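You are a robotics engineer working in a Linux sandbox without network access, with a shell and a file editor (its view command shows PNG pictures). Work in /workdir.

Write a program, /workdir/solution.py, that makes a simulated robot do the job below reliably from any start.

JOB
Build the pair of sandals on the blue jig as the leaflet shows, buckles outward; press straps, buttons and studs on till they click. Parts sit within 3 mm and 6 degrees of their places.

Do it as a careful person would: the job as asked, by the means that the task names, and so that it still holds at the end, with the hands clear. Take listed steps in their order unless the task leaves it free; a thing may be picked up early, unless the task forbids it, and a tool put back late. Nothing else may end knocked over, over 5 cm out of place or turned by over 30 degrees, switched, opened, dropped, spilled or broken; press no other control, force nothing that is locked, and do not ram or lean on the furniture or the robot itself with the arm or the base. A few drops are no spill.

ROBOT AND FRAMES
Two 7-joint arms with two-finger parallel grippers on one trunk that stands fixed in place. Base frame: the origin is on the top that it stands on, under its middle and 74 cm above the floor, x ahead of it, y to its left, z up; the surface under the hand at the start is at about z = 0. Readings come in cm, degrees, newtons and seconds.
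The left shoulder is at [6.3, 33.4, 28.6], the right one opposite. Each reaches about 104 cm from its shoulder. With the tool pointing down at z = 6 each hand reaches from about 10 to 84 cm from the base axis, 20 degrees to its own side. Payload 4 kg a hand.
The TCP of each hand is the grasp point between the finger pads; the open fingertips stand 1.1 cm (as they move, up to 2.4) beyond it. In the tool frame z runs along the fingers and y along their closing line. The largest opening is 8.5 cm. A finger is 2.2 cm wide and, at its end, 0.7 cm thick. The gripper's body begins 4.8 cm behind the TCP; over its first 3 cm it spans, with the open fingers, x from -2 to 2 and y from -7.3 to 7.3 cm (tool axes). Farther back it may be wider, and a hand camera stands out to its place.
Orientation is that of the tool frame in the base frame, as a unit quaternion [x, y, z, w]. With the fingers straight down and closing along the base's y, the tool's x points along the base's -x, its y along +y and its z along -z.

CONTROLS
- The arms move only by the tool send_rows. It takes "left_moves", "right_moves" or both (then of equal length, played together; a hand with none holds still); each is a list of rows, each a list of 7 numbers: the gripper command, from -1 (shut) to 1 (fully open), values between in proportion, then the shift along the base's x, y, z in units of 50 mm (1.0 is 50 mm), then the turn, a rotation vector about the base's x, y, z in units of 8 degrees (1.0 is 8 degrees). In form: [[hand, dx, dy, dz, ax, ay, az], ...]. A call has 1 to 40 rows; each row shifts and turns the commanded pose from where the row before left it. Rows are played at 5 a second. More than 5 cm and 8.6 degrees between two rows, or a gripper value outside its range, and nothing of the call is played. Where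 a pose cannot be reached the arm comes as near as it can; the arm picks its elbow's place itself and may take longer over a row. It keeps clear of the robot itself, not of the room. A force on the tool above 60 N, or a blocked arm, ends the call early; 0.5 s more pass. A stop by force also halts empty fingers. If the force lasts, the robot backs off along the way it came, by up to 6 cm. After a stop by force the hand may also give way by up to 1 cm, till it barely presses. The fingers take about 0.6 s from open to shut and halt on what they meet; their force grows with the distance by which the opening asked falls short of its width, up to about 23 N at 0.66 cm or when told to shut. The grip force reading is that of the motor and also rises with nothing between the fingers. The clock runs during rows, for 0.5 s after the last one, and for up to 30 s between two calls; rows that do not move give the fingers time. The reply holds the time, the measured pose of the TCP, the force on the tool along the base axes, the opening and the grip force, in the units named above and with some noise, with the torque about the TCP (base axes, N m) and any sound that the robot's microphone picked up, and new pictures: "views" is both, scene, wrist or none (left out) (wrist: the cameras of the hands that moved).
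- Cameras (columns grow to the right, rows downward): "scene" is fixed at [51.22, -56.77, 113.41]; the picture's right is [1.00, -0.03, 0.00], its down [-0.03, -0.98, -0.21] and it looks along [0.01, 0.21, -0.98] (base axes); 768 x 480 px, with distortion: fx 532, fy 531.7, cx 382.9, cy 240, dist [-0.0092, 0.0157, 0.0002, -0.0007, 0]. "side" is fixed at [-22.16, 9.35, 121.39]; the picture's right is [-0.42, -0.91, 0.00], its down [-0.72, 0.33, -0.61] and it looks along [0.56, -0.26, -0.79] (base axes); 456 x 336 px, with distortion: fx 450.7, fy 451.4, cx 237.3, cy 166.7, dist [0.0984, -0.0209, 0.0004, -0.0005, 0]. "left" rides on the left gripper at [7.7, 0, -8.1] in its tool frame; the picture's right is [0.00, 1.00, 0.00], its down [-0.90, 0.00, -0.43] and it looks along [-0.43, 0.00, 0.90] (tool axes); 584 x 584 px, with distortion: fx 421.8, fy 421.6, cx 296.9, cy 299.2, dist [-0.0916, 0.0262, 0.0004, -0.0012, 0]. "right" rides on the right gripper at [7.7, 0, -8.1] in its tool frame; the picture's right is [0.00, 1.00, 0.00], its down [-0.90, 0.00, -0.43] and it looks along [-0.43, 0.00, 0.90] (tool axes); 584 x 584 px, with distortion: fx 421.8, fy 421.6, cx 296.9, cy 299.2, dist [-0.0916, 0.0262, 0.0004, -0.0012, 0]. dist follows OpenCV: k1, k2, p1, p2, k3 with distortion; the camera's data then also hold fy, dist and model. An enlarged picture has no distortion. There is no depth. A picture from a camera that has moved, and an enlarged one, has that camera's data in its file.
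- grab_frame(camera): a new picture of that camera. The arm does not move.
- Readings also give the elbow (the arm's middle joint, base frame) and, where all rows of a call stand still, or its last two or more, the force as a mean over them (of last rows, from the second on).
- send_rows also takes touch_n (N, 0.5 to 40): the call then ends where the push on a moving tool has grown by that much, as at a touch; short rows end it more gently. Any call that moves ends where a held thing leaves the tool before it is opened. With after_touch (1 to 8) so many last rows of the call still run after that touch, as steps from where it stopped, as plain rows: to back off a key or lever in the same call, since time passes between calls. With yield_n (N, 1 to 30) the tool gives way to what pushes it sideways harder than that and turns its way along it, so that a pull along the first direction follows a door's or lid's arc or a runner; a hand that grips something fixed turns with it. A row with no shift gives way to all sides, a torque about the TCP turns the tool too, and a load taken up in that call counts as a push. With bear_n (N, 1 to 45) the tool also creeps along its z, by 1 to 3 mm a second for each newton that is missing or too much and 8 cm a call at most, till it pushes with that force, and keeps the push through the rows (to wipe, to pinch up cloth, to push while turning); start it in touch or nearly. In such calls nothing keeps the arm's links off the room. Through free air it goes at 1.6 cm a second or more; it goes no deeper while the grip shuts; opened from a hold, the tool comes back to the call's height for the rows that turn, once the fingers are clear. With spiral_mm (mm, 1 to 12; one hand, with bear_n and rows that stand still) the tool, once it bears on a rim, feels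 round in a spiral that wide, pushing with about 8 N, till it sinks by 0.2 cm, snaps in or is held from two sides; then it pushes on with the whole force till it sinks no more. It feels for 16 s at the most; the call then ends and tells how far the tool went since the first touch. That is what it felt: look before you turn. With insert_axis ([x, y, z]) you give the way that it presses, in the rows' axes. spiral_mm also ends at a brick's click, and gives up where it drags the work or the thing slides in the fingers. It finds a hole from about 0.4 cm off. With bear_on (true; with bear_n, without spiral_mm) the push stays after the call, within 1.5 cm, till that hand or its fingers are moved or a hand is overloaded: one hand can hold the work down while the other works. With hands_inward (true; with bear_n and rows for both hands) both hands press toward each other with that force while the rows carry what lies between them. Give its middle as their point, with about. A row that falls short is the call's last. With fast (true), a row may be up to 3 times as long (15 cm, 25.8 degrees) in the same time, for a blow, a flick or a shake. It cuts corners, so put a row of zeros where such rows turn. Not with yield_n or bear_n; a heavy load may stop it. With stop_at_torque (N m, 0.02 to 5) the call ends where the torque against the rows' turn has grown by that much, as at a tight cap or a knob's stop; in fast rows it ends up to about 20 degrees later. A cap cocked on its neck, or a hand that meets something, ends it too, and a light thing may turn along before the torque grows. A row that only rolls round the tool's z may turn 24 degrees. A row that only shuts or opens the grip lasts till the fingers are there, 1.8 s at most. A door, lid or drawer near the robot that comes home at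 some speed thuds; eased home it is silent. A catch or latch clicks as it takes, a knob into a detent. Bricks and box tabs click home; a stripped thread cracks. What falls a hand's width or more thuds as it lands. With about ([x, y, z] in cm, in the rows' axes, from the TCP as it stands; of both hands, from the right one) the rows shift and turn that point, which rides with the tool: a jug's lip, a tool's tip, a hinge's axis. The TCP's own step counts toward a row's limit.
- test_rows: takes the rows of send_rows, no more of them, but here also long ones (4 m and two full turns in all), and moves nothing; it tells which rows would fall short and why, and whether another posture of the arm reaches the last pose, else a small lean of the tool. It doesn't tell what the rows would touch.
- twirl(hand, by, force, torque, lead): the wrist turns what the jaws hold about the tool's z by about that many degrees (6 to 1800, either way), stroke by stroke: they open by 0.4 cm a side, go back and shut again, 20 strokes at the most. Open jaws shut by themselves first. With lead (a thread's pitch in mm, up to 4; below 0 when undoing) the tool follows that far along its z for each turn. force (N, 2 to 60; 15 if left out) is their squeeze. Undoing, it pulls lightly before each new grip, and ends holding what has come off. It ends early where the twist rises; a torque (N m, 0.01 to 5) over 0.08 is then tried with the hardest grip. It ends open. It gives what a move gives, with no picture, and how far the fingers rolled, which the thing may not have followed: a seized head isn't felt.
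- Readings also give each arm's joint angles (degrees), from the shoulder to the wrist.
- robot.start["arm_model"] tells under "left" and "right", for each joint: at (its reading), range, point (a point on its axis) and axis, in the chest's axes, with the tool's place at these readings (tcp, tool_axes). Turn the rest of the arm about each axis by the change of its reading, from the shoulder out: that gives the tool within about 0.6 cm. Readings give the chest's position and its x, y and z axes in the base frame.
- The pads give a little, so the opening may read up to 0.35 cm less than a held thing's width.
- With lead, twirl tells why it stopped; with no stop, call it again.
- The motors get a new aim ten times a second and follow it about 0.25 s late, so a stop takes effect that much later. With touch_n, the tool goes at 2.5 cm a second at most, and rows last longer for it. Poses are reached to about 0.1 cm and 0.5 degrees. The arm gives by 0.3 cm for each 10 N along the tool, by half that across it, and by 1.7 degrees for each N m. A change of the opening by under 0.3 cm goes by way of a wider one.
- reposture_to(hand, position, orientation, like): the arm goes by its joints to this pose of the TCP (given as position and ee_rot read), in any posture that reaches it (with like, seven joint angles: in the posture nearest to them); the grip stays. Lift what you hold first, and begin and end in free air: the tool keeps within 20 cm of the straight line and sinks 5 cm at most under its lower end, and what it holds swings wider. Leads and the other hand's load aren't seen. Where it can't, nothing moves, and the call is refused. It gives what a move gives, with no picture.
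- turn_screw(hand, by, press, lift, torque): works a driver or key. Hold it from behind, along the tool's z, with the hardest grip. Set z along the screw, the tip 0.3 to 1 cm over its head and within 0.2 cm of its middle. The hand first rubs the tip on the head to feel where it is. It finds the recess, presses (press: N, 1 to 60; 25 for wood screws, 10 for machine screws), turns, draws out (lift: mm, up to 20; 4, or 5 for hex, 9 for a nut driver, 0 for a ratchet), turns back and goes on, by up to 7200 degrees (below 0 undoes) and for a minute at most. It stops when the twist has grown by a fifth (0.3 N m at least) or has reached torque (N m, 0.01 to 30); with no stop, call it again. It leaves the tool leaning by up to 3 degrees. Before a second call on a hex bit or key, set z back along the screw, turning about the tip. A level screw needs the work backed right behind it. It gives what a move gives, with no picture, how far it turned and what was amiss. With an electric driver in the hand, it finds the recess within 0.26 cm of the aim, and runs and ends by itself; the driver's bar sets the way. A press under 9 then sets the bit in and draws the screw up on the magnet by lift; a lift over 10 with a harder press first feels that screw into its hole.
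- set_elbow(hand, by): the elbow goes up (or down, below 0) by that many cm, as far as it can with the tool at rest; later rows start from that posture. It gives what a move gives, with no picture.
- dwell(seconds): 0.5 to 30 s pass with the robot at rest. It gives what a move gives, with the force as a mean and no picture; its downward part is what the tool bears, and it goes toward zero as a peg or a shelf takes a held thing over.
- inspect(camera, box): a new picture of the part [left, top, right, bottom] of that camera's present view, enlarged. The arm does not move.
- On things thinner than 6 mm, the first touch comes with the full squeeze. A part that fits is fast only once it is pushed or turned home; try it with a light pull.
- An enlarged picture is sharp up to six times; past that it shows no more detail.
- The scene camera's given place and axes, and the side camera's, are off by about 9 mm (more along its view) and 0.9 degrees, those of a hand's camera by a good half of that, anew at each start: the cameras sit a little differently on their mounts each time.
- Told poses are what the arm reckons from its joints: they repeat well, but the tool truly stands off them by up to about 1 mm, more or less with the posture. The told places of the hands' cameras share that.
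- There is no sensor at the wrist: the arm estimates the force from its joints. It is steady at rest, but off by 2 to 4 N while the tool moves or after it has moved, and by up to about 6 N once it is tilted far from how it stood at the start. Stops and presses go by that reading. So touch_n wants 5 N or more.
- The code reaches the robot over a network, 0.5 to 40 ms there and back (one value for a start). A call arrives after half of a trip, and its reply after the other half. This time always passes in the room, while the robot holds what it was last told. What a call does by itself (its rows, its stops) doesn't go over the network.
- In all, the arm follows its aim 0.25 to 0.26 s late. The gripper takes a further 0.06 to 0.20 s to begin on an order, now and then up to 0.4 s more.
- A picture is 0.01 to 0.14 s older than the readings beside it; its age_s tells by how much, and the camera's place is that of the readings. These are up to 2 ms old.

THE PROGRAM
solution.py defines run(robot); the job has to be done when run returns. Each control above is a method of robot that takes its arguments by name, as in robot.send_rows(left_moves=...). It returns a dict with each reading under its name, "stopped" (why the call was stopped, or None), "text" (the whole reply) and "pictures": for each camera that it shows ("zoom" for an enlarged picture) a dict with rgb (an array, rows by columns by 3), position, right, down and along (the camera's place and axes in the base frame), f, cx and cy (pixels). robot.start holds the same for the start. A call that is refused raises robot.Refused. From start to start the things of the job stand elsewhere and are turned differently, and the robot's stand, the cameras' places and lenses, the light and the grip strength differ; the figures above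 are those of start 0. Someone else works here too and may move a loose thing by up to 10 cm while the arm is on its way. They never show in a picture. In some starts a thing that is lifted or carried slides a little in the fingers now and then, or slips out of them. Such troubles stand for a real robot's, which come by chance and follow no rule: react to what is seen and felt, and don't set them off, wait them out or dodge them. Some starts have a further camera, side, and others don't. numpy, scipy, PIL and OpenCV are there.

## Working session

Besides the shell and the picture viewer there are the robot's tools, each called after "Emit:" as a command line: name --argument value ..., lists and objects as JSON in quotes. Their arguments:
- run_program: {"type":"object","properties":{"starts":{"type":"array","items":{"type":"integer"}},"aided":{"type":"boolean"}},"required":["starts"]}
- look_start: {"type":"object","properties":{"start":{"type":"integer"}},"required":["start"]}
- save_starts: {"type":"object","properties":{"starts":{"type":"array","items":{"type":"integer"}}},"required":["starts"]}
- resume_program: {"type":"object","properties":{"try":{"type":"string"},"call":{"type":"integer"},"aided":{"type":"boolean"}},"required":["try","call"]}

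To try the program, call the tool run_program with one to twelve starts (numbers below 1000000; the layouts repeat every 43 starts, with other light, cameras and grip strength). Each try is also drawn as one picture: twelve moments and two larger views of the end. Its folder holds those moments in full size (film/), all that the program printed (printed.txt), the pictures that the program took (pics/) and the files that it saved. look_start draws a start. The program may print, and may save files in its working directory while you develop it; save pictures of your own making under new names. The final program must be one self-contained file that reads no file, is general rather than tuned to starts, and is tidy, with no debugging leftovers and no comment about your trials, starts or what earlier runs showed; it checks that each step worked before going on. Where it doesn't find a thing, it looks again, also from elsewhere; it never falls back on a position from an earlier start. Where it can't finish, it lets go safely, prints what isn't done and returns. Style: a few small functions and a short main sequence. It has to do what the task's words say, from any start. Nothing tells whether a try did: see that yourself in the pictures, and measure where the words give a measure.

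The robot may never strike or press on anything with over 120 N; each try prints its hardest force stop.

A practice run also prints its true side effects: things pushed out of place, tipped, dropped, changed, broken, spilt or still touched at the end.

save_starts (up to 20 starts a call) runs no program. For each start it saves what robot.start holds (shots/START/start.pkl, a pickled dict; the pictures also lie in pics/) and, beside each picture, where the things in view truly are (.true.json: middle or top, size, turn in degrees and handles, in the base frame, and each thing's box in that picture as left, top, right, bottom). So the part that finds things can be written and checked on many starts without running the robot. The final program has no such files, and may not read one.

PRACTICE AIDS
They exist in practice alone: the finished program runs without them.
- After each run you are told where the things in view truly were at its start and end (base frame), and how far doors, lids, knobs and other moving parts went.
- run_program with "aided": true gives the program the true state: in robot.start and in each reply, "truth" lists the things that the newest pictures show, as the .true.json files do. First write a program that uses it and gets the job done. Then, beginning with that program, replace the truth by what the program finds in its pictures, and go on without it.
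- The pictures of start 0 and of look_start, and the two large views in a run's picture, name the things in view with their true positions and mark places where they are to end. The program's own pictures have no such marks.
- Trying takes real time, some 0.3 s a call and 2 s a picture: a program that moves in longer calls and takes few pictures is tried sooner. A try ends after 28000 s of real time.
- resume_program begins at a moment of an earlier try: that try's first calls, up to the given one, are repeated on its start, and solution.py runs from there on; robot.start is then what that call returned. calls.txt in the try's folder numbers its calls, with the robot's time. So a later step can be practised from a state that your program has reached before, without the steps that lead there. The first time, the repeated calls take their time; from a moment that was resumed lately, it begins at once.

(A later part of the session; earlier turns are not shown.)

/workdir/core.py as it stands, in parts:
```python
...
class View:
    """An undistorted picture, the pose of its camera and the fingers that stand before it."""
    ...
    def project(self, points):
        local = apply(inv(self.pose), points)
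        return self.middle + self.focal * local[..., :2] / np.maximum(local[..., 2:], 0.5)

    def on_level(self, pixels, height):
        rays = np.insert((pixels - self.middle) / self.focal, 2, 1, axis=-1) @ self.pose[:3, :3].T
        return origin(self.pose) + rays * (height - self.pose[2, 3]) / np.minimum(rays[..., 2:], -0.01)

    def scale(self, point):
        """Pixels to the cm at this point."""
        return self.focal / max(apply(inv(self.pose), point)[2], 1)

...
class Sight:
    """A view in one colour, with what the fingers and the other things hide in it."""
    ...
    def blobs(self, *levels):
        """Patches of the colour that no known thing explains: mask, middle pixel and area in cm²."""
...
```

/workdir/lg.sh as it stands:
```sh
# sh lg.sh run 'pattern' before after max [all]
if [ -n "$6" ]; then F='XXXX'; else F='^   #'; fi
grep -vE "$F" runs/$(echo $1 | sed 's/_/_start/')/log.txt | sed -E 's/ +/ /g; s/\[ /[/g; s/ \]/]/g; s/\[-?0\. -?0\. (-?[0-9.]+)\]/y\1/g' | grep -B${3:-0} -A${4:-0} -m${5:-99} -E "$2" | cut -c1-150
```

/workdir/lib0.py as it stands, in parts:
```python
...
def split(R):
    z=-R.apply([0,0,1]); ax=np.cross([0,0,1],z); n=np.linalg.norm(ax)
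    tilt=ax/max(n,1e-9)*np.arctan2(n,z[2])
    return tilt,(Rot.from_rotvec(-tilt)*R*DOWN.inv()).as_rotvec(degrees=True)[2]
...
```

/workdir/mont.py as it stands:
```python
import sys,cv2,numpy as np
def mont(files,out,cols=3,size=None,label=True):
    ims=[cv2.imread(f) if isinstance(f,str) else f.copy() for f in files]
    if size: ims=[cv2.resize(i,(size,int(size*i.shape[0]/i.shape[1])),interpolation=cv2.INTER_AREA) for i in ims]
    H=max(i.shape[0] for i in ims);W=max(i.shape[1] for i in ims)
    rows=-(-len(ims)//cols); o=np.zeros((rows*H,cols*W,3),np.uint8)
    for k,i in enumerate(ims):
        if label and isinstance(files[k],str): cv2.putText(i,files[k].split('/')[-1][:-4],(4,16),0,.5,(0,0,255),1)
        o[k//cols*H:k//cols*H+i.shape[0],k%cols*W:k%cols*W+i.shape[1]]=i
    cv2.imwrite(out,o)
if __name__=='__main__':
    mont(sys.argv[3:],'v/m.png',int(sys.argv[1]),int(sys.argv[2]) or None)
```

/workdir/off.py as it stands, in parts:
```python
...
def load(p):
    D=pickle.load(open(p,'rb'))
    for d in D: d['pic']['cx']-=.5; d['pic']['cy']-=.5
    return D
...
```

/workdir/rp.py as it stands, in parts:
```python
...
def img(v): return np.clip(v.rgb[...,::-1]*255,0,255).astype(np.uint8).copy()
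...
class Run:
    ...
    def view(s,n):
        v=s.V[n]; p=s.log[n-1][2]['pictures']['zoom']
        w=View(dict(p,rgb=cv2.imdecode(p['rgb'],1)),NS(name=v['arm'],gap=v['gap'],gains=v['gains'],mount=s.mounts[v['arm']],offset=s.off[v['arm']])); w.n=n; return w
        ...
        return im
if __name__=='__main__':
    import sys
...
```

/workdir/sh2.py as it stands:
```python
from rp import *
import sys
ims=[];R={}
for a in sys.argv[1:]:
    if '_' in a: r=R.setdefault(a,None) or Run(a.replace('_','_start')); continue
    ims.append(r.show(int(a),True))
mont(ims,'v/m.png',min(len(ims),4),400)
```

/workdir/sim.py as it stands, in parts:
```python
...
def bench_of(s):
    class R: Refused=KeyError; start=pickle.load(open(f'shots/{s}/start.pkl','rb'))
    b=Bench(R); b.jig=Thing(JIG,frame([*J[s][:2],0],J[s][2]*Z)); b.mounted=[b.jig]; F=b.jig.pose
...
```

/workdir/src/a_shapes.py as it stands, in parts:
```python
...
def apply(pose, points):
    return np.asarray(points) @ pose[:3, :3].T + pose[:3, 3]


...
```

```bash
cd /workdir; for s in 28 9 6 16 15 2 23 24 26; do echo "== $s"; grep -E '^(Setback|! |NOPLAN|Not done|Both)' runs/016_start$s/log.txt | grep -v slipped | sed -E 's/Setback: //; s/the //g; s/ +/ /g' | uniq -c | tr -s ' ' | tr '\n' ';' | cut -c1-1700; echo; done
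```

```text
== 28
 1 ! DROP left heel strap; 1 NOPLAN left heel strap [ 0.75 24.3 3.46] [89.8 0.1 78.1]; 1 neither hand can get at left heel strap.; 1 NOPLAN left heel strap [ 0.73 24.31 3.43] [90.1 0. 78.3]; 1 neither hand can get at left heel strap.; 1 NOPLAN left heel strap [ 0.82 24.37 3.55] [90.1 0. 78.1]; 1 Not done (dev): ['left heel strap', 'right heel strap'] ; 1 NOPLAN right toe strap [ 2.56 -44.48 0. ] [ 0. -0. 87.5]; 1 neither hand can get at right toe strap.; 1 NOPLAN right toe strap [ 2.58 -44.49 -0. ] [ 0. -0. 87.6]; 1 neither hand can get at right toe strap.; 1 NOPLAN right toe strap [ 2.56 -44.52 -0. ] [ 0. -0. 87.6]; 1 Not done (dev): ['right toe strap'] ; 8 fingers missed small flower.; 1 ! DROP green stud; 1 Both sandals are built.;

== 9
 1 ! DROP left sole; 2 ! DROP heel cushion; 1 fingers missed heel cushion.; 1 NOPLAN heel cushion [ 15.26 -10.16 0.18] [ 79.1 5.6 179.8]; 1 Not done (dev): ['heel cushion'] heel cushion is nowhere to be seen; 1 ! DROP right footbed; 1 ! DROP left heel strap; 1 NOPLAN left heel strap [-4.57 25.48 2.5 ] [ 75.9 -50.2 15.7]; 1 neither hand can get at left heel strap.; 1 NOPLAN left heel strap [-4.55 25.48 2.49] [ 75.8 -50.1 15.7]; 1 Not done (dev): ['left heel strap'] ; 1 ! DROP large flower; 1 fingers missed large flower.; 1 ! DROP small flower; 3 fingers missed small flower.; 1 ! DROP yellow stud; 6 yellow stud does not go in as it is held.;

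== 6
 1 ! DROP heel cushion; 1 ! DROP left footbed; 1 ! DROP right toe strap; 1 ! DROP left toe strap; 1 Not done (dev): ['right toe strap'] right toe strap is nowhere to be seen; 1 ! DROP yellow button; 3 yellow button does not go in as it is held.; 1 yellow button is no longer where it was.; 9 yellow button does not go in as it is held.;

== 16
 1 ! DROP right sole; 1 ! DROP left footbed; 1 ! DROP right footbed; 1 right heel strap is no longer where it was.; 1 ! DROP right middle strap; 1 fingers missed right toe strap.; 2 fingers missed small flower.; 1 ! DROP green button; 5 green button does not go in as it is held.; 1 ! PRESS AGAIN green button; 1 ! PRESS AGAIN yellow button; 1 ! PRESS AGAIN right toe strap; 1 ! PRESS AGAIN left toe strap; 1 ! PRESS AGAIN right middle strap; 1 ! PRESS AGAIN left middle strap; 1 ! PRESS AGAIN right heel strap; 1 ! PRESS AGAIN left heel strap; 1 ! PRESS AGAIN green button; 1 ! PRESS AGAIN yellow button; 1 ! PRESS AGAIN right toe strap; 1 ! PRESS AGAIN left toe strap; 1 ! PRESS AGAIN right middle strap; 1 ! PRESS AGAIN left middle strap; 1 ! PRESS AGAIN right heel strap; 1 ! PRESS AGAIN left heel strap; 1 ! DROP green stud; 1 green stud does not go in as it is held.;

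== 15
 1 ! DROP right sole; 1 ! DROP heel cushion; 1 ! DROP left heel strap; 6 fingers missed left heel strap.; 1 ! DROP right middle strap; 1 ! DROP left middle strap; 10 fingers missed left middle strap.; 1 ! DROP large flower; 1 large flower is no longer where it was.; 1 fingers missed large flower.; 1 ! DROP green button;

== 2
 1 ! DROP left footbed; 1 Not done (dev): ['left heel strap'] left heel strap is nowhere to be seen; 1 ! DROP right toe strap; 1 NOPLAN right toe strap [103.6 -37.38 0.8 ] [ 91.2 -7.5 -38.3]; 1 neither hand can get at right toe strap.; 1 NOPLAN right toe strap [103.47 -37.38 0.87] [ 90.6 -7. -37.8]; 1 neither hand can get at right toe strap.; 1 NOPLAN right toe strap [103.49 -37.38 0.84] [ 90.4 -7.2 -37.9]; 1 Not done (dev): ['right toe strap'] ; 1 large flower is no longer where it was.; 1 ! DROP small flower; 1 fingers missed small flower.; 1 Not done (dev): ['yellow button'] yellow button is nowhere to be seen; 1 ! DROP green stud; 1 Both sandals are built.;

== 23
 2 ! DROP heel cushion; 1 heel cushion is no longer where it was.; 1 ! DROP right heel strap; 1 NOPLAN right heel strap [ 18.96 -40.77 3.45] [ 99.6 -55.4 -103. ]; 1 neither hand can get at right heel strap.; 1 NOPLAN right heel strap [ 18.95 -40.75 3.46] [ 99.8 -55.4 -103.1]; 1 neither hand can get at right heel strap.; 1 NOPLAN right heel strap [ 18.94 -40.77 3.45] [ 99.9 -55.4 -103.1]; 1 Not done (dev): ['right heel strap'] ; 1 ! DROP large flower; 1 fingers missed large flower.; 2 ! DROP small flower; 1 Both sandals are built.;

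== 24
 1 ! DROP left sole; 1 ! DROP left footbed; 1 ! DROP left middle strap; 5 fingers missed left middle strap.; 1 NOPLAN left middle strap [59.78 32.05 0.8 ] [ 90. 9.7 -44.9]; 1 neither hand can get at left middle strap.; 1 fingers missed left middle strap.; 1 NOPLAN left middle strap [60.15 31.69 0.79] [ 89.9 9.3 -44.6]; 1 neither hand can get at left middle strap.; 9 fingers missed left middle strap.; 1 Not done (dev): ['left middle strap'] a step failed again and again; 1 NOPLAN right toe strap [ 92.63 -35.08 -0. ] [-0. -0. 19.7]; 1 Not done (dev): ['right toe strap'] ; 1 ! DROP large flower; 1 ! DROP yellow button; 1 Both sandals are built.;

== 26
 1 right sole is no longer where it was.; 1 ! DROP left sole; 1 Not done (dev): ['heel cushion'] heel cushion is nowhere to be seen; 1 ! DROP right footbed; 1 ! DROP right heel strap; 1 ! DROP left middle strap; 1 fingers missed right toe strap.; 1 ! DROP yellow stud; 1 Both sandals are built.;
```

```bash
cd /workdir && sh lg.sh 016_28 'missed the small' 12 0 2 all; echo; sh lg.sh 016_16 'missed the small' 10 0 1 all;  echo; sh lg.sh 016_14 'missed the small' 10 0 1 all
```

```text
 #413 t845 repo r p[33.24 18.88 15.81] F[1. -0. 2.] gap 8.53 [69 31 0 119 -43 -19 72] 
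 see #412 #414 small flower (0.96) -> small flower [41.82 28.99 1.81] y-30.1 0.98 cpu 5.0
PLAN small flower [41.82 28.99 1.81] y-30.1 0.98 left tilt 0 cost 33 45 home cpu 1.0
 #415 t858 repo r p[37.35 -26.35 54.79] F[1. 2. 0.] gap 8.53 [19 0 8 62 0 110 73] 
 #416 t862 repo l p[41.83 29.01 12.97] F[-1. -0. 0.] gap 8.53 [8 21 2 118 -1 40 85] 
 #417 t866 send l p[41.82 28.95 6.07] F[-2. -1. 0.] gap 3.07 
 fit #418 pick_up small flower [0.08 0. 0.] y0.2 1.00
 #419 t868 send l p[41.85 28.96 4.23] F[-2. -0. -0.] gap 3.07 
 #420 t869 send l p[41.88 28.94 4.52] F[-1. -3. 8.] gap 0.00 
 #421 t871 send l p[41.88 28.94 4.53] F[0. -2. 1.] gap 3.07 
 #422 t872 send l p[41.81 28.94 12.97] F[-2. -2. -0.] gap 3.07 
 #423 t874 send l p[41.82 28.94 12.98] F[-2. -2. -0.] gap 8.53 
Setback: the fingers missed the small flower.
 #424 t876 repo l p[39.08 24.44 19.23] Fy0. gap 8.53 [31 13 0 119 24 51 74] 
 #426 t879 repo l p[48.2 28.41 18.79] F[-1. -2. 0.] gap 8.53 [6 38 -1 79 1 85 51] 
 see #425 #427 small flower (0.98) -> small flower [43.79 29.2 0.93] y-4.1 0.92 cpu 5.1
PLAN small flower [43.79 29.2 0.93] y-4.1 0.92 left tilt 0 cost 171 45 home cpu 1.0
 #428 t889 repo l p[43.75 29.25 13.02] F[1. -2. 0.] gap 8.53 [6 24 0 114 0 43 -1] 
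 #429 t892 send l p[43.77 29.22 5.27] Fy-1. gap 3.04 
 fit #430 pick_up small flower [0.02 -0.07 0.] y-0.8 1.00
 #431 t894 send l p[43.77 29.11 3.46] F[-0. -1. 1.] gap 3.04 
 #432 t896 send l p[43.84 29.11 3.63] F[1. -2. 2.] gap 0.00 
 #433 t897 send l p[43.85 29.08 3.58] F[-2. -1. 2.] gap 3.07 
 #434 t899 send l p[43.78 29.19 13.02] F[0. -2. -1.] gap 3.07 
 #435 t900 send l p[43.79 29.19 12.99] F[-0. -2. -2.] gap 8.53 
Setback: the fingers missed the small flower.

PLAN small flower [48.67 31.79 1.87] y32.4 0.95 left tilt 0 cost 24 17 home cpu 0.3
 #571 t1068 repo r p[37.37 -26.33 54.79] F[0. 1. 1.] gap 8.51 [19 0 8 62 0 110 105] 
 #572 t1072 repo l p[48.67 31.82 12.97] F[1. -1. 1.] gap 8.51 [2 28 1 105 0 46 -33] 
 #573 t1076 send l p[48.74 31.8 6.14] F[1. -1. 1.] gap 3.04 
 fit #574 pick_up small flower [0.13 -0.09 -0.] y-0.2 1.00
 #575 t1078 send l p[48.87 31.81 4.34] F[1. -1. 1.] gap 3.04 
 #576 t1079 send l p[48.87 31.81 4.33] F[2. 0. 0.] gap 0.53 
 #577 t1080 send l p[48.87 31.81 4.33] F[2. 0. -1.] gap 3.08 
 #578 t1082 send l p[48.75 31.83 12.98] F[1. 0. 1.] gap 3.08 
 #579 t1084 send l p[48.75 31.83 12.96] F[1. 0. 2.] gap 8.51 
Setback: the fingers missed the small flower.

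 #658 t1338 repo r p[37.33 -26.34 54.83] F[1. 2. -1.] gap 8.51 [17 0 5 62 0 110 82] 
 #659 t1342 repo l p[36.97 47.03 13.38] F[-2. -1. 2.] gap 8.48 [-53 35 1 111 -36 66 -16] 
 #660 t1347 send l p[39.06 40.73 5.71] F[-2. -1. 1.] gap 3.23 
 fit #661 pick_up small flower [0.04 -0.06 -0.03] [0.2 -0.4 1.] 0.93
 #662 t1349 send l p[39.1 40.63 3.8] F[-2. -1. 2.] gap 3.23 
 #663 t1350 send l p[39.13 40.54 3.79] F[-3. -1. 2.] gap 2.24 
 load #664 [0.45 -0.02 0.] y-0.8 0.06
 #665 t1352 send l p[39.13 40.54 3.78] F[-3. -1. 2.] gap 3.23 
 #666 t1354 send l p[36.99 47.04 13.46] F[-2. -3. 2.] gap 3.23 
 #667 t1355 send l p[37.03 47.09 13.43] F[-2. -0. 0.] gap 8.51 
Setback: the fingers missed the small flower.
```

```bash
cd /workdir && python3 sh2.py 016_28 412 414 418 425 016_16 574 016_14 661 664 && for s in 28 16 14 27 20 9 6 15 2 23 24 26; do echo "== $s"; sh lg.sh 016_$s 'PLAN small|missed the small|DROP small' | sed -E 's/cost.*//; s/PLAN small flower//; s/Setback: the fingers //; s/ the small flower.//' | tr '\n' ';' | cut -c1-600; echo; done
```

```text
== 28
 [41.82 28.99 1.81] y-30.1 0.98 left tilt 0 ;--;missed;--; [43.79 29.2 0.93] y-4.1 0.92 left tilt 0 ;--;missed;--; [43.83 30.02 0.95] y-4. 0.9 left tilt 0 ;--;missed;--; [43.79 30.01 0.92] y55.8 0.96 left tilt 0 ;--;missed;--; [43.78 30.02 0.89] y55.7 0.99 left tilt 0 ;--;missed;--; [43.78 30.03 0.89] y56. 0.99 right tilt 10 ;--;missed;--; [45.56 29.87 0.] y29.8 0.91 left tilt 0 ;--;missed;--; [45.57 29.86 0.] y29.7 0.97 left tilt 10 ;--;missed;--; [45.56 29.85 0.] y29.9 0.98 right tilt 10 ;

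== 16
 [52.69 -34.87 1.7] y22.3 0.99 right tilt 0 ;--; [48.67 31.79 1.87] y32.4 0.95 left tilt 0 ;--;missed;--; [48.97 31.76 1.84] [90.8 -2. -148.1] 0.9 left tilt 40 ;--;missed;--; [49.16 31.86 1.82] [90. -60.3 -148.8] 0.93 left tilt 40 ;--; [51.28 15.3 -0.] y42.6 0.99 left tilt 0 ;

== 14
 [46.57 -40.95 1.7] y27.3 0.95 right tilt 0 ;--; [39.47 39.86 1.72] [157.9 8.2 -171.9] 1.0 left tilt 41 ;--;missed;--; [39.53 39.86 1.56] [-157.5 -9.7 8.1] 0.99 left tilt 50 ;--; [50.63 24.37 -0.] y2.2 0.99 left tilt 0 ;

== 27
 [45.4 -47.83 1.7] y19.5 0.97 right tilt 0 ;--; [47.01 5.07 1.7] y36. 0.91 right tilt 0 ;

== 20
 [41.42 33.75 1.78] y-2.2 0.97 left tilt 0 ;--; [46.47 -40.66 1.7] y-3.2 0.97 right tilt 10 ;

== 9
 [40.83 -7.13 1.7] y18.9 0.95 left tilt 0 ;--; [34.66 -72.68 1.7] y32.5 1.0 right tilt 0 ;--;! DROP small flower;--; [31.82 -71.56 0.45] [-9.1 -26.9 20.7] 0.91 right tilt 22 ;--;missed;--; [31.93 -70.75 0.] y42.6 0.94 right tilt 0 ;--;missed;--; [31.51 -70.66 0.] y49.4 0.98 right tilt 0 ;--;missed;--; [31.51 -70.7 -0.] y49.5 0.97 right tilt 1 ;

== 6
 [56.14 13.87 1.7] y50.3 0.95 left tilt 0 ;

== 15
 [40.97 -16.72 1.77] y150. 0.99 right tilt 0 ;--; [48.91 -84.5 1.7] y12.4 0.99 right tilt 0 ;

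== 2
 [91.33 -46.14 1.7] y37. 1.0 right tilt 30 ;--;! DROP small flower;--; [87.44 -46.64 0.86] y-136.6 0.99 right tilt 20 ;--;missed;--; [87.62 -47.8 0.79] [159.1 -9.1 132.7] 1.0 right tilt 42 ;--; [38.53 -60.29 1.11] [90.2 -40.3 -16.3] 0.97 right tilt 44 ;--; [47.96 -61.66 0.] y49.3 1.0 right tilt 0 ;

== 23
 [44.4 0.84 1.77] y-21.2 0.99 left tilt 0 ;--;! DROP small flower;--; [35.92 -3.05 0.] y25.3 1.0 left tilt 0 ;--; [44.19 -67.8 1.7] y39.9 0.94 right tilt 0 ;--;! DROP small flower;--; [40.34 -68.73 1.06] [90.8 -45.8 146.] 0.95 right tilt 42 ;--; [43.49 -38.85 0.] y27.1 0.99 right tilt 0 ;

== 24
 [34.07 10.4 1.7] y-0.1 0.96 right tilt 0 ;

== 26
 [52.28 30.67 1.82] y-50.3 1.0 left tilt 0 ;--; [42.47 -40.57 1.7] y25. 0.99 right tilt 0 ;--; [41.66 -16.6 0.] y5.9 0.99 right tilt 1 ;
```

View /workdir/v/m.png

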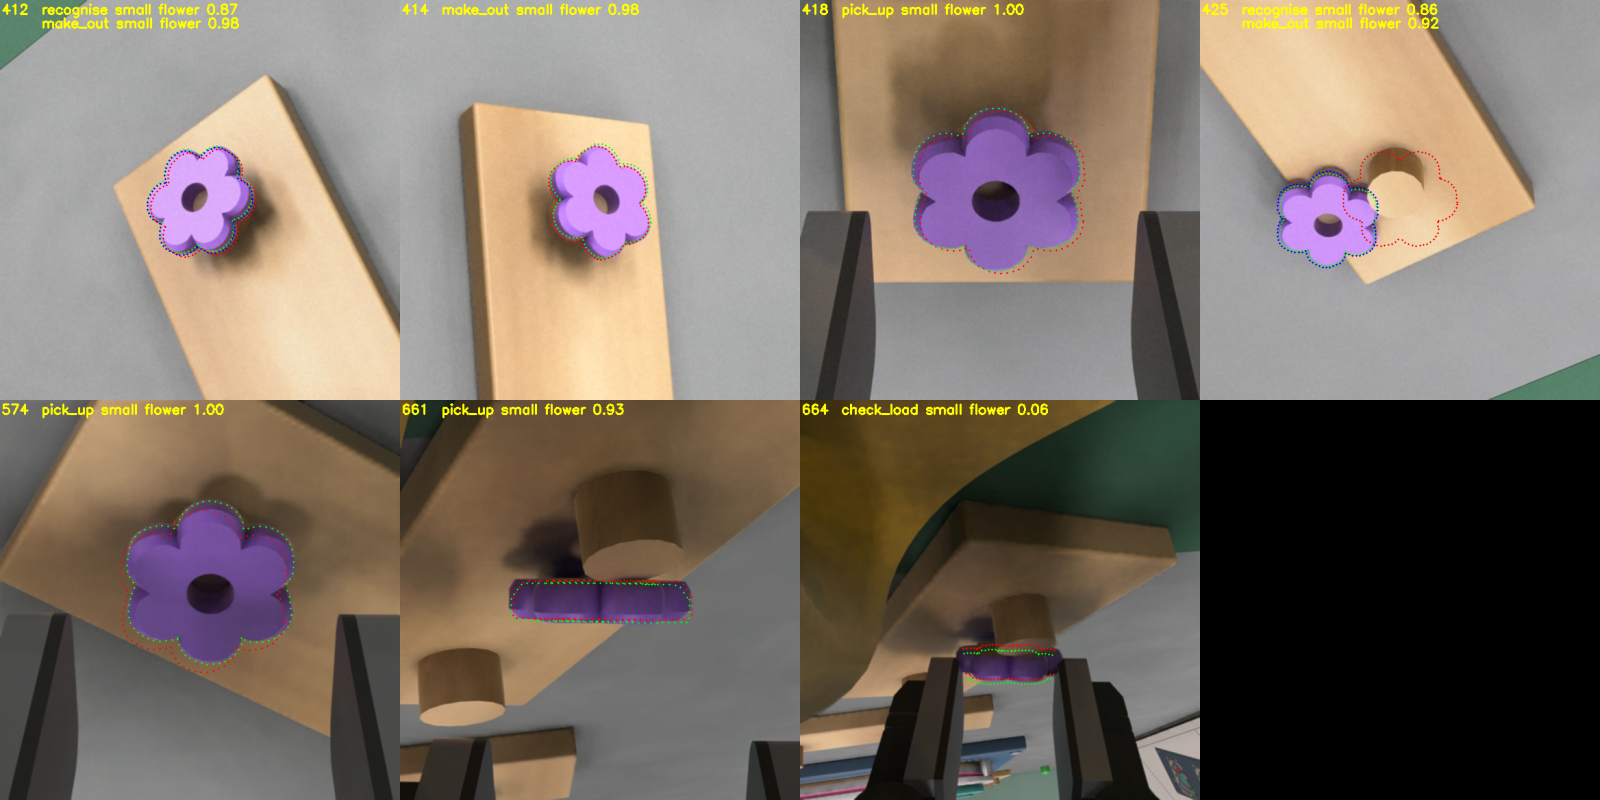

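```bash
cd /workdir && sh lg.sh 016_16 'missed the right toe' 12 4 1 all; echo; sh lg.sh 016_26 'missed the right toe' 12 0 1 all; sh lg.sh 016_26 'missed the right toe' 0 4 1
```

```text
 see #421 #423 right toe strap (0.70) -> right toe strap [15.48 -34.97 0.] y98.2 0.90 cpu 0.8
 fit #421 face_buckle right toe strap [-0.09 -0.04 -0.] y0.1 0.96
PLAN right toe strap [15.48 -34.97 0.] y98.2 0.9 left tilt 10 cost 388 216 home cpu 0.2
 #424 t770 repo r p[37.31 -26.31 54.83] F[1. 0. 1.] gap 8.49 [10 0 -2 62 0 110 137] 
 #425 t782 repo l p[17.16 -34.62 13.41] F[1. 1. 3.] gap 8.51 [76 64 1 33 -11 85 -83] 
 #426 t785 send l p[16.28 -34.76 8.32] F[2. -1. 2.] gap 8.00 
 fit #427 pick_up right toe strap [-0.12 0.02 0.] y-0.3 0.98
 #428 t787 send l p[15.82 -34.95 5.65] F[0. -1. 3.] gap 8.00 left hand out of reach, approached as far as the arm can: row 9 (row 9: the arm would mee
 #429 t789 send l p[15.92 -35.31 6.93] F[4. -1. 16.] gap 0.53 
 #430 t791 send l p[15.91 -35.31 6.95] F[2. -1. 2.] gap 8.00 
 #431 t793 send l p[17.39 -34.53 16.13] F[2. -1. 0.] gap 8.00 
 #432 t794 send l p[17.38 -34.53 16.13] F[2. -0. 0.] gap 8.51 
Setback: the fingers missed the right toe strap.
 #433 t798 repo l p[20.9 -30.69 20.44] F[-0. 1. 1.] gap 8.51 [67 48 1 56 -23 72 -147] 
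 #435 t808 repo l p[21.13 -32.9 20.77] F[2. 1. 2.] gap 8.51 [69 57 0 36 -18 87 20] 
 see #434 #436 right toe strap (0.90) -> right toe strap [14.75 -35.48 -0.] y83.7 0.91 cpu 0.7
 fit #434 face_buckle right toe strap [0.09 -0.02 -0.] y-0.2 0.96

 #596 t1187 repo r p[66.17 -32.68 21.4] F[-2. 1. 1.] gap 8.47 [0 47 0 52 0 84 0] 
 see #594 #597 right toe strap (0.59) -> right toe strap [64.54 -32.51 0.] y113.7 0.76 cpu 0.7
 fit #594 face_buckle right toe strap [-0.12 0.02 -0.] y-0. 0.77
PLAN right toe strap [64.54 -32.51 0.] y113.7 0.76 right tilt 20 cost 357 132 home cpu 0.3
 #598 t1190 repo l p[37.37 26.34 54.73] F[-2. 0. 1.] gap 8.53 [1 0 -11 62 0 110 -100] 
 #599 t1193 repo r p[61.22 -33.89 13.52] F[-2. -0. 1.] gap 8.47 [-8 33 -2 100 -18 31 44] 
 #600 t1196 send r p[62.96 -33.14 8.49] F[-1. -1. 2.] gap 8.09 
 fit #601 pick_up right toe strap [0.02 -0.02 -0.] y0.3 0.98
 #602 t1199 send r p[64.01 -32.6 4.22] F[-2. -1. 3.] gap 8.12 TOUCH
 #603 t1200 send r p[64.11 -32.48 4.28] F[-1. -2. 1.] gap 8.53 
 #604 t1202 send r p[61.29 -33.7 13.54] F[-1. -0. 1.] gap 8.53 
 #605 t1203 send r p[61.3 -33.7 13.5] F[-1. -1. 1.] gap 8.53 
Setback: the fingers missed the right toe strap.
Setback: the fingers missed the right toe strap.
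 see #608 #611 right toe strap (0.76) -> right toe strap [64.51 -32.51 0.] y113.7 0.77 cpu 0.8
 fit #608 face_buckle right toe strap [-0.08 0.02 0.] y0. 0.77
PLAN right toe strap [64.51 -32.51 0.] y113.7 0.77 right tilt 0 cost 46 4 RELAY [55.14 -38.66 0.] y90. cpu 2.7
 fit #615 pick_up right toe strap [-0.04 -0.03 -0.] y0.4 0.96
```

```bash
cd /workdir && grep -h "out of reach" runs/01[4-6]_start*/log.txt | sed -E 's/.*gap [0-9.]+ +//' | cut -c1-220 | sed -E 's/[0-9]+/N/g' | sort | uniq -c | sort -rn | head; grep -c "out of reach" runs/016_start*/log.txt; grep -h REFUSED runs/016_start*/log.txt | cut -c1-220 | head; python3 - <<'E'
import pickle
s,L=pickle.load(open('/workdir/runs/016_start16/log.pkl','rb'))
print(L[427][2]['text'][-700:].split('truth')[0][:200]); print([l for l in L[427][2]['text'].split('\n') if 'reach' in l]); print(L[427][2].keys()); print(L[427][2]['left_joint angles'],L[427][2]['stopped'])
s,L=pickle.load(open('/workdir/runs/016_start26/log.pkl','rb'))
print(L[601][2]['stopped'])
E
python3 sh2.py 016_26 594 597 601 016_16 427
```

```text
      2 left hand out of reach, approached as far as the arm can: row N (row N: the arm would meet the robot's body; short by N.N cm and N.N degrees)
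runs/016_start14/log.txt:0
runs/016_start15/log.txt:1
runs/016_start16/log.txt:1
runs/016_start2/log.txt:0
runs/016_start20/log.txt:0
runs/016_start23/log.txt:0
runs/016_start24/log.txt:0
runs/016_start26/log.txt:0
runs/016_start27/log.txt:0
runs/016_start28/log.txt:0
runs/016_start6/log.txt:0
runs/016_start9/log.txt:0
  REFUSED reposture_to it found no way there; nothing moved [63. 50.  0. 49. -0. 84. -3.]
  REFUSED reposture_to it found no way there; nothing moved [63. 50.  0. 49. -0. 84. -3.]
  REFUSED reposture_to it found no way there; nothing moved [71. 65. -0. 26. -2. 79. 11.]
  REFUSED reposture_to it found no way there; nothing moved [ 64.  49.   0.  51.  -2.  83. -34.]
  REFUSED reposture_to it found no way there; nothing moved [ 64.  49.   0.  51.  -2.  83. -34.]
  REFUSED reposture_to it found no way there; nothing moved [  64.   40.   -0.   54.   22.   75. -102.]
  REFUSED reposture_to it found no way there; nothing moved [  64.   40.   -0.   54.   22.   75. -102.]
  REFUSED reposture_to it found no way there; nothing moved [ 63.  57.  -0.  50. -33.  93.  56.]
  REFUSED reposture_to it found no way there; nothing moved [ 67.  47.  -1.  49. -18.  89.  37.]
  REFUSED reposture_to it found no way there; nothing moved [ 55.  42.   0.  46. -35.  86.  97.]
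 0.0
left_joint angles: [77.5, 67.1, 0.8, 39.2, -11.0, 75.0, -82.2]
left_elbow: [14.89, -4.72, 44.89]
left hand out of reach, approached as far as the arm can: row 9 (row 9: the arm would meet the rob
["left hand out of reach, approached as far as the arm can: row 9 (row 9: the arm would meet the robot's body; short by 0.4 cm and 0.0 degrees)"]
dict_keys(['stopped', 'text', 'time', 'left_position', 'left_ee_rot', 'left_contact_force', 'left_moment', 'left_finger_gap', 'left_gripper_force', 'left_joint angles', 'left_elbow', 'left hand out of reach, approached as far as the arm can', 'right_position', 'right_ee_rot', 'right_contact_force', 'right_moment', 'right_finger_gap', 'right_gripper_force', 'right_joint angles', 'right_elbow', "left joints allow a turn about the tool's z of", 'chest position', 'chest axes', 'truth', 'pictures'])
[77.5, 67.1, 0.8, 39.2, -11.0, 75.0, -82.2] None
stopped in row 14 (right hand): the force on the tool changed by as much as was asked; the commanded pose now lies on the row's line, as far along as the tool got
```

View /workdir/v/m.png

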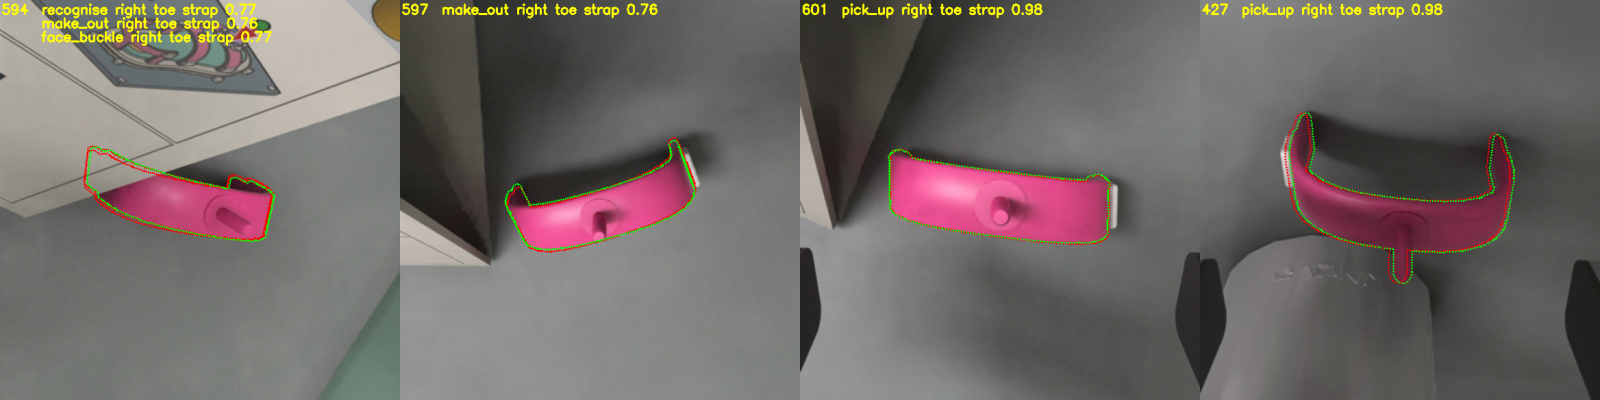

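```bash
cd /workdir && sh lg.sh 016_26 'cushion is nowhere' 12 0 1; echo;  sh lg.sh 016_2 'button is nowhere' 9 0 1; echo; sh lg.sh 016_2 'heel strap is nowhere' 16 0 1
```

```text
 see #270 #272 heel cushion (0.45) -> heel cushion [41.25 -42.08 -0.23] [-23. -15.8 -1.2] 0.33 cpu 3.1
 see #274 #276 yellow button (0.58) -> heel cushion [26.67 22.75 0.21] [74.2 4.9 177.6] 0.63 cpu 4.3
 see #278 #280 yellow stud (0.64) -> yellow stud [50.92 23.34 0.03] [9.1 -7.2 -17.1] 0.30 cpu 3.8
 see #294 #296 yellow button (0.26) -> yellow stud [31.18 23.2 -0.82] [59.8 10.3 174.9] 0.45 cpu 3.5
 see #298 #300 yellow stud (0.42) -> heel cushion [29.24 24.04 0.3] [94.8 -13. -10.7] 0.44 cpu 3.2
 see #302 #304 heel cushion (0.15) -> heel cushion [23.77 -31.4 0.7] [67.7 4.5 -30.] 0.51 cpu 3.8
 see #306 #308 heel cushion (0.24) -> heel cushion [21.97 -30.54 0.61] [68.3 -5.5 -26.2] 0.39 cpu 3.9
 see #310 #312 heel cushion (0.21) -> heel cushion [51.06 23.42 0.1] [3.6 -25.1 26.4] 0.29 cpu 4.0
 see #314 #316 yellow stud (0.29) -> heel cushion [42.79 -34.02 -1.56] [127.8 -29. -42.4] 0.26 cpu 3.6
 see #318 #320 yellow stud (0.38) -> heel cushion [18.17 -29.79 -0.] y-14.1 0.22 cpu 3.9
 see #322 #325 heel cushion (0.42) -> heel cushion [41.16 -41.72 -0.19] y-0.4 0.38 cpu 4.1
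 see #327 #329 yellow stud (0.61) -> heel cushion [25.83 25.07 -4.79] [63.4 7.6 176.] 0.38 cpu 4.2
Not done (dev): ['heel cushion'] the heel cushion is nowhere to be seen

 HOME #605 small flower [-0.03 -0.01 0.12] [0.2 0.7 -0.1] dz 0.13 sup 0.96
 see #607 #609 heel cushion (0.36) -> heel cushion [31.29 11.1 -0.24] [0.1 16.8 20.4] 0.35 cpu 3.8
 see #611 #613 yellow button (0.55) -> heel cushion [9.65 12.57 2.18] [18. -45.8 56.] 0.19 cpu 7.3
 see #615 #617 yellow stud (1.00) -> yellow stud [56.96 -0.94 -0.] y0.3 1.00 cpu 0.3
 see #619 #621 yellow stud (0.62) -> heel cushion [71.65 -55. 0.02] [123.3 -24.1 -154.1] 0.30 cpu 3.5
 see #623 #625 yellow stud (0.53) -> yellow button [28.36 -8.82 -0.15] [27. -24.2 -130.8] 0.30 cpu 6.1
 see #639 #641 yellow button (0.23) -> heel cushion [26.77 -8.97 -2.47] [148.1 -24.2 -77.1] 0.18 cpu 3.7
 see #655 #657 yellow button (0.22) -> yellow button [70.98 -51.55 0.54] [-26.8 -5.7 11.] 0.28 cpu 4.0
 see #659 #661 yellow button (0.28) -> yellow button [27.93 -8.44 0.1] [65.1 -5.4 78.] 0.31 cpu 7.5
Not done (dev): ['yellow button'] the yellow button is nowhere to be seen

 load #248 y0. y0. 0.76
 load #250 y0. y-0. 0.80
 fit #250 aim_at right sole [0.03 -0.12 0.01] y0.1 0.85
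 INS right heel strap OK #250 [-0.01 -0.] 0.00/2<snap>
 see #257 #259 left middle strap (0.31) -> left middle strap [27.61 -22.22 -0.59] [1.8 -3.2 118.6] 0.13 cpu 15.0
 see #261 #263 left middle strap (0.91) -> left middle strap [45.45 -7.9 0.] y41.3 0.91 cpu 0.7
 fit #261 face_buckle left middle strap [0. 0.04 0.] y0.7 0.98
 see #265 #267 left toe strap (0.80) -> left toe strap [50.81 3.84 0.] y53. 0.91 cpu 0.8
 fit #265 face_buckle left toe strap [-0.02 0.01 -0.] y0.4 0.99
 see #269 #271 right middle strap (0.81) -> right middle strap [60.2 -64.23 0.] y7.9 0.94 cpu 0.7
 fit #269 face_buckle right middle strap [0.02 -0.01 -0.] y0.3 1.00
 see #273 #275 right toe strap (0.54) -> right toe strap [95.49 -37.04 -0.] y145.1 0.94 cpu 0.8
 fit #273 face_buckle right toe strap [0.06 -0.02 -0.] y0.3 0.94
 see #289 #291 right middle strap (0.37) -> left toe strap [30.35 -23.37 5.7] [-148.5 -36. 124.7] 0.27 cpu 16.6
 see #305 #307 left middle strap (0.29) -> right heel strap [28.19 -18.41 0.] y33.9 0.02 cpu 15.8
 see #309 #311 right toe strap (0.42) -> right toe strap [27.5 -23.54 -0.06] [7.5 -5.6 142.2] 0.14 cpu 15.0
Not done (dev): ['left heel strap'] the left heel strap is nowhere to be seen
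```

```bash
cd /workdir && ls runs/016_start2 | head -20; grep -iE "cushion|left heel|yellow button|cloth|rag" runs/016_start2/*.txt runs/016_start26/*.txt | grep -v log.txt | cut -c1-200 | head; python3 sh2.py 016_26 274 276 270 302 016_2 607 611 257 289
```

```text
calls.txt
film
film.png
fits.pkl
log.pkl
log.txt
pics
printed.txt
snap.pkl
solution.py
runs/016_start2/printed.txt:Not done (dev): ['yellow button'] the yellow button is nowhere to be seen
runs/016_start26/printed.txt:Not done (dev): ['heel cushion'] the heel cushion is nowhere to be seen
```

View /workdir/v/m.png

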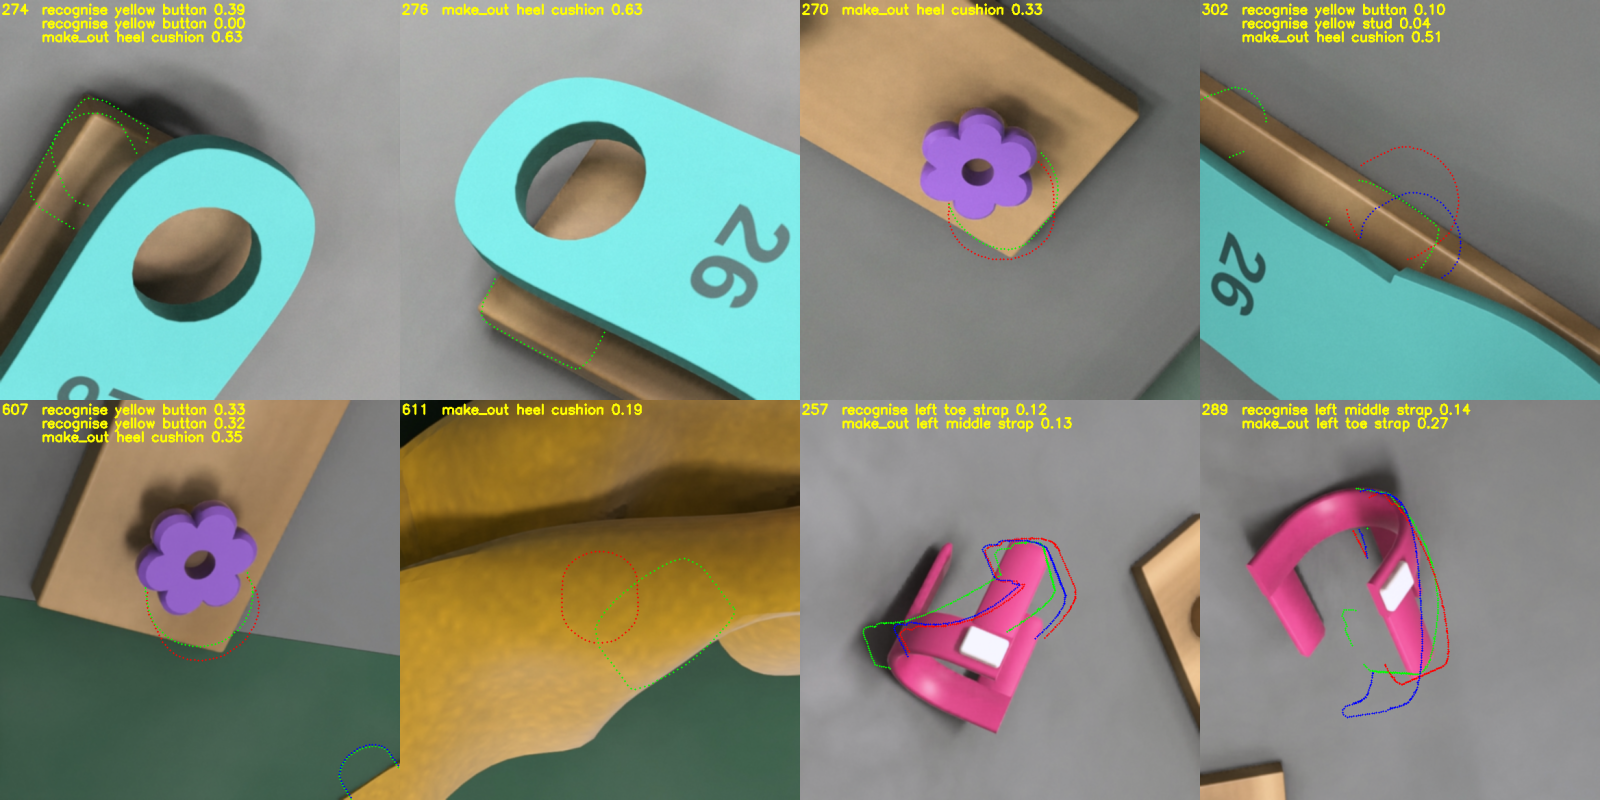

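```bash
cd /workdir && cat > t40.py <<'E'
from rp import *
import sys
def where(name,pt,lo=0,hi=1e9,w=14,maxn=4):
    r=Run(name.replace('_','_start')); ims=[]
    for n in sorted(r.V):
        if not lo<=n<=hi: continue
        v=r.view(n); u=v.project(np.array(pt,float))
        if apply(inv(v.pose),pt)[2]>1 and (0<u).all() and (u<v.rgb.shape[0]).all():
            h=int(v.scale(pt)*w/2); im=cv2.getRectSubPix(img(v),(2*h,2*h),tuple(u.tolist())); im=cv2.resize(im,(400,400)); cv2.putText(im,'%d s%.1f %s'%(n,v.scale(pt),u.round()),(2,20),0,.65,(0,255,255),2); ims.append(im)
    return ims[:maxn]
if __name__=='__main__':
    a=where('016_26',[32.3,44.6,0.6],0,330); b=where('016_2',[20.5,6.3,0.6],0,60)
    print(len(a),len(b)); mont(a+b,'v/m.png',4,400)
    r=Run('016_start2')
    for n in 257,289:
        f=[f for f in r.fits if f['n']==n][-1]; print([(t[0],t[1][:3,3].round(1),round(t[2],2)) for t in f['sights'][0][1] if 'strap' in t[0]])
E
python3 t40.py; sh lg.sh 016_2 'heel strap' 0 0 8
```

```text
4 3
[('left toe strap', array([50.8,  3.8, -0. ]), 0.8), ('right toe strap', array([ 95.5, -36.9,   0. ]), 0.54), ('left middle strap', array([45.3, -8. , -0. ]), 0.91), ('right middle strap', array([ 60.2, -64.2,  -0. ]), 0.81), ('right middle strap', array([ 30.6, -20.7,   5.4]), 0.44), ('right heel strap', array([ 54.4, -35.5,   1.6]), 0.0)]
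[('right middle strap', array([ 30.6, -20.7,   5.4]), 0.44), ('left middle strap', array([45.5, -7.9,  0. ]), 0.91), ('left toe strap', array([50.8,  3.8,  0. ]), 0.91), ('right middle strap', array([ 60.2, -64.2,   0. ]), 0.94), ('right toe strap', array([ 95.5, -37. ,  -0. ]), 0.94), ('right heel strap', array([ 54.4, -35.5,   1.6]), 0.0)]
 see #217 #219 left heel strap (0.89) -> left heel strap [38.44 -18. 0.] y-178.9 0.95 cpu 0.5
PLAN left heel strap [38.44 -18. 0.] y-178.9 0.95 right tilt 0 cost 8 42 home cpu 0.2
 fit #222 pick_up left heel strap [0.04 -0.03 0.] y-0. 0.99
--
Setback: the left heel strap slipped out of the fingers.
 see #230 #232 left heel strap (0.97) -> right middle strap [30.59 -20.69 5.4] [-154.8 -37.4 -129.7] 0.44 cpu 10.6
 see #236 #238 right heel strap (0.87) -> right heel strap [72.6 -29.83 -0.] y167.2 0.94 cpu 0.6
PLAN right heel strap [72.6 -29.83 -0.] y167.2 0.94 right tilt 0 cost 8 41 home cpu 0.1
 fit #241 pick_up right heel strap [-0.05 -0.03 -0.] y-0. 0.97
```

View /workdir/v/m.png

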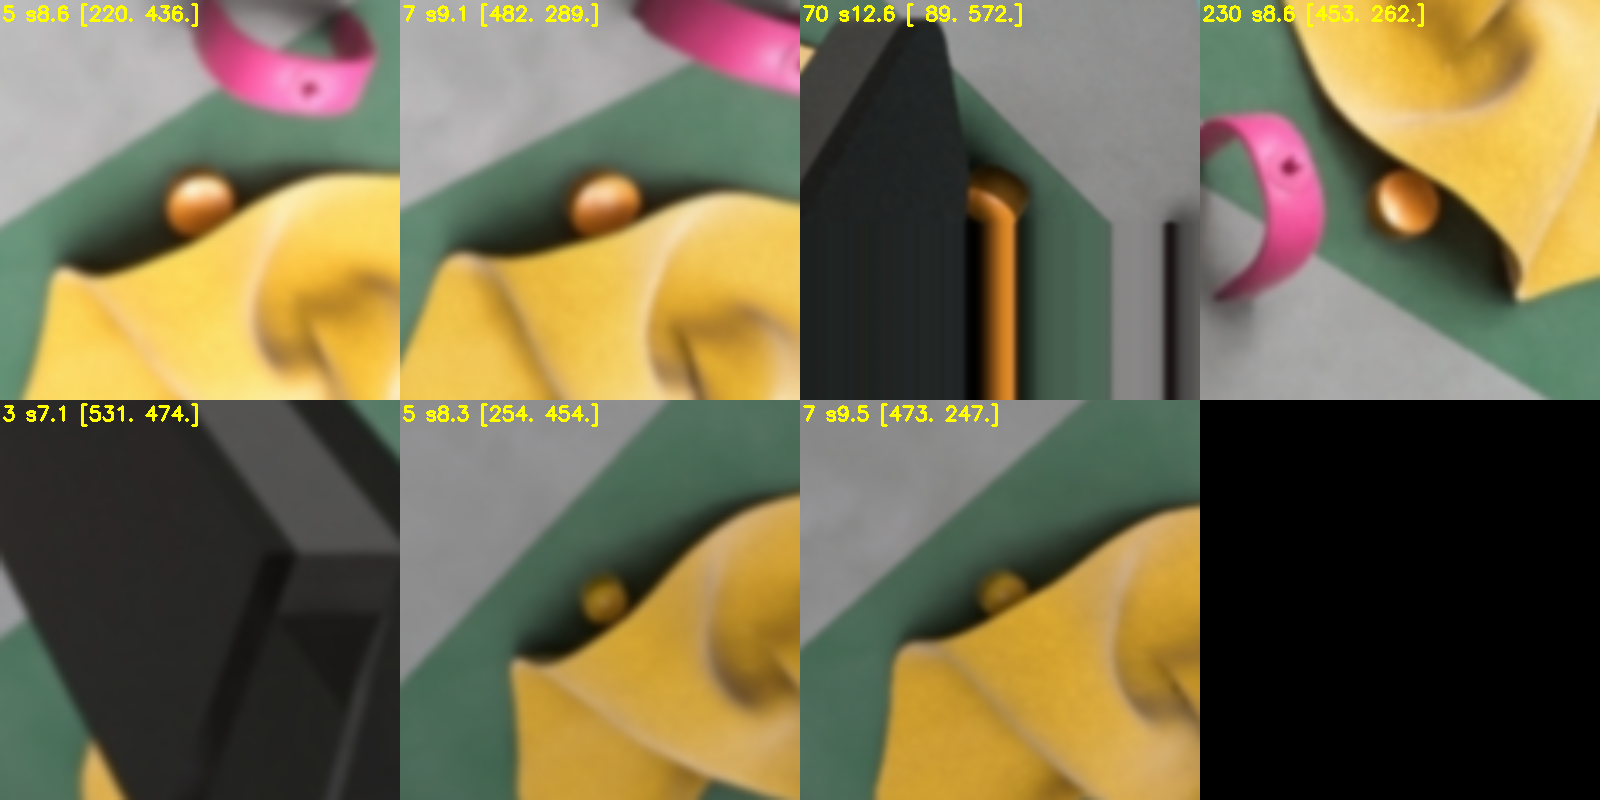

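```bash
cd /workdir && cat reach.py | head -20; ls shots | tr '\n' ' '; ls runs | tr '\n' ' '; cat > t41.py <<'E'
from rp import *
ims=[]
for s in range(30):
    st=pickle.load(open(f'shots/{s}/start.pkl','rb')); v=View(st['pictures']['scene'])
    bl=sorted(Sight(v,'amber').blobs(0.8),key=lambda b:-b[2])
    m,mid,a=bl[0]; pt=v.on_level(mid,1); h=int(v.scale(pt)*22)
    im=cv2.resize(cv2.getRectSubPix(img(v),(2*h,2*h),tuple(mid.tolist())),(260,260)); cv2.putText(im,'%d %.0f'%(s,a),(2,20),0,.65,(0,255,255),2); ims.append(im)
mont(ims,'v/m.png',6,260)
E
python3 t41.py
```

```text
import json,pickle,glob,numpy as np
from scipy.spatial.transform import Rotation as Rot
def truth(s):
    th={}
    for f in sorted(glob.glob(f'shots/{s}/pics/*.true.json'))[::-1]:
        for t in json.load(open(f))['things']: th.setdefault((t['name'],tuple(t['centre'])),t)
    return list(th.values())
def fk(m,q):
    R=np.eye(3);t=np.zeros(3);pts=[];axes=[]
    for a,p,ax,x in zip(m['at'],m['point'],m['axis'],q):
        p=R@np.array(p)+t; ax=R@np.array(ax); ax/=np.linalg.norm(ax);pts.append(p);axes.append(ax)
        r=Rot.from_rotvec(ax*np.radians(x-a)).as_matrix(); R=r@R; t=r@(t-p)+p
    return R@np.array(m['tcp'])+t,R@np.array(m['tool_axes']).T,np.array(pts),np.array(axes)
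if __name__=='__main__':
  for s in range(30):
    out=[]
    for t in truth(s):
        c=np.array(t['centre'][:2]); dl=np.linalg.norm(c-[6,33]); dr=np.linalg.norm(c-[6,-33])
        if not(26<dl<70 or 26<dr<70): out.append('%s %d/%d'%(t['name'],dl,dr))
        if np.linalg.norm(c)<18: out.append('POLE %s %s'%(t['name'],c))
0 1 10 11 12 13 14 15 16 17 18 19 2 20 21 22 23 24 25 26 27 28 29 3 4 5 6 7 8 9 003_start2 004_start20 005_start20 006_start20 007_start0 008_start0 008_start23 009_start0 009_start28 009_start9 010_start0 010_start28 010_start9 011_start20 012_start0 012_start1 012_start3 012_start4 012_start6 012_start7 013_start4 014_start4 015_start0 015_start3 015_start6 015_start7 016_start14 016_start15 016_start16 016_start2 016_start20 016_start23 016_start24 016_start26 016_start27 016_start28 016_start6 016_start9 
```

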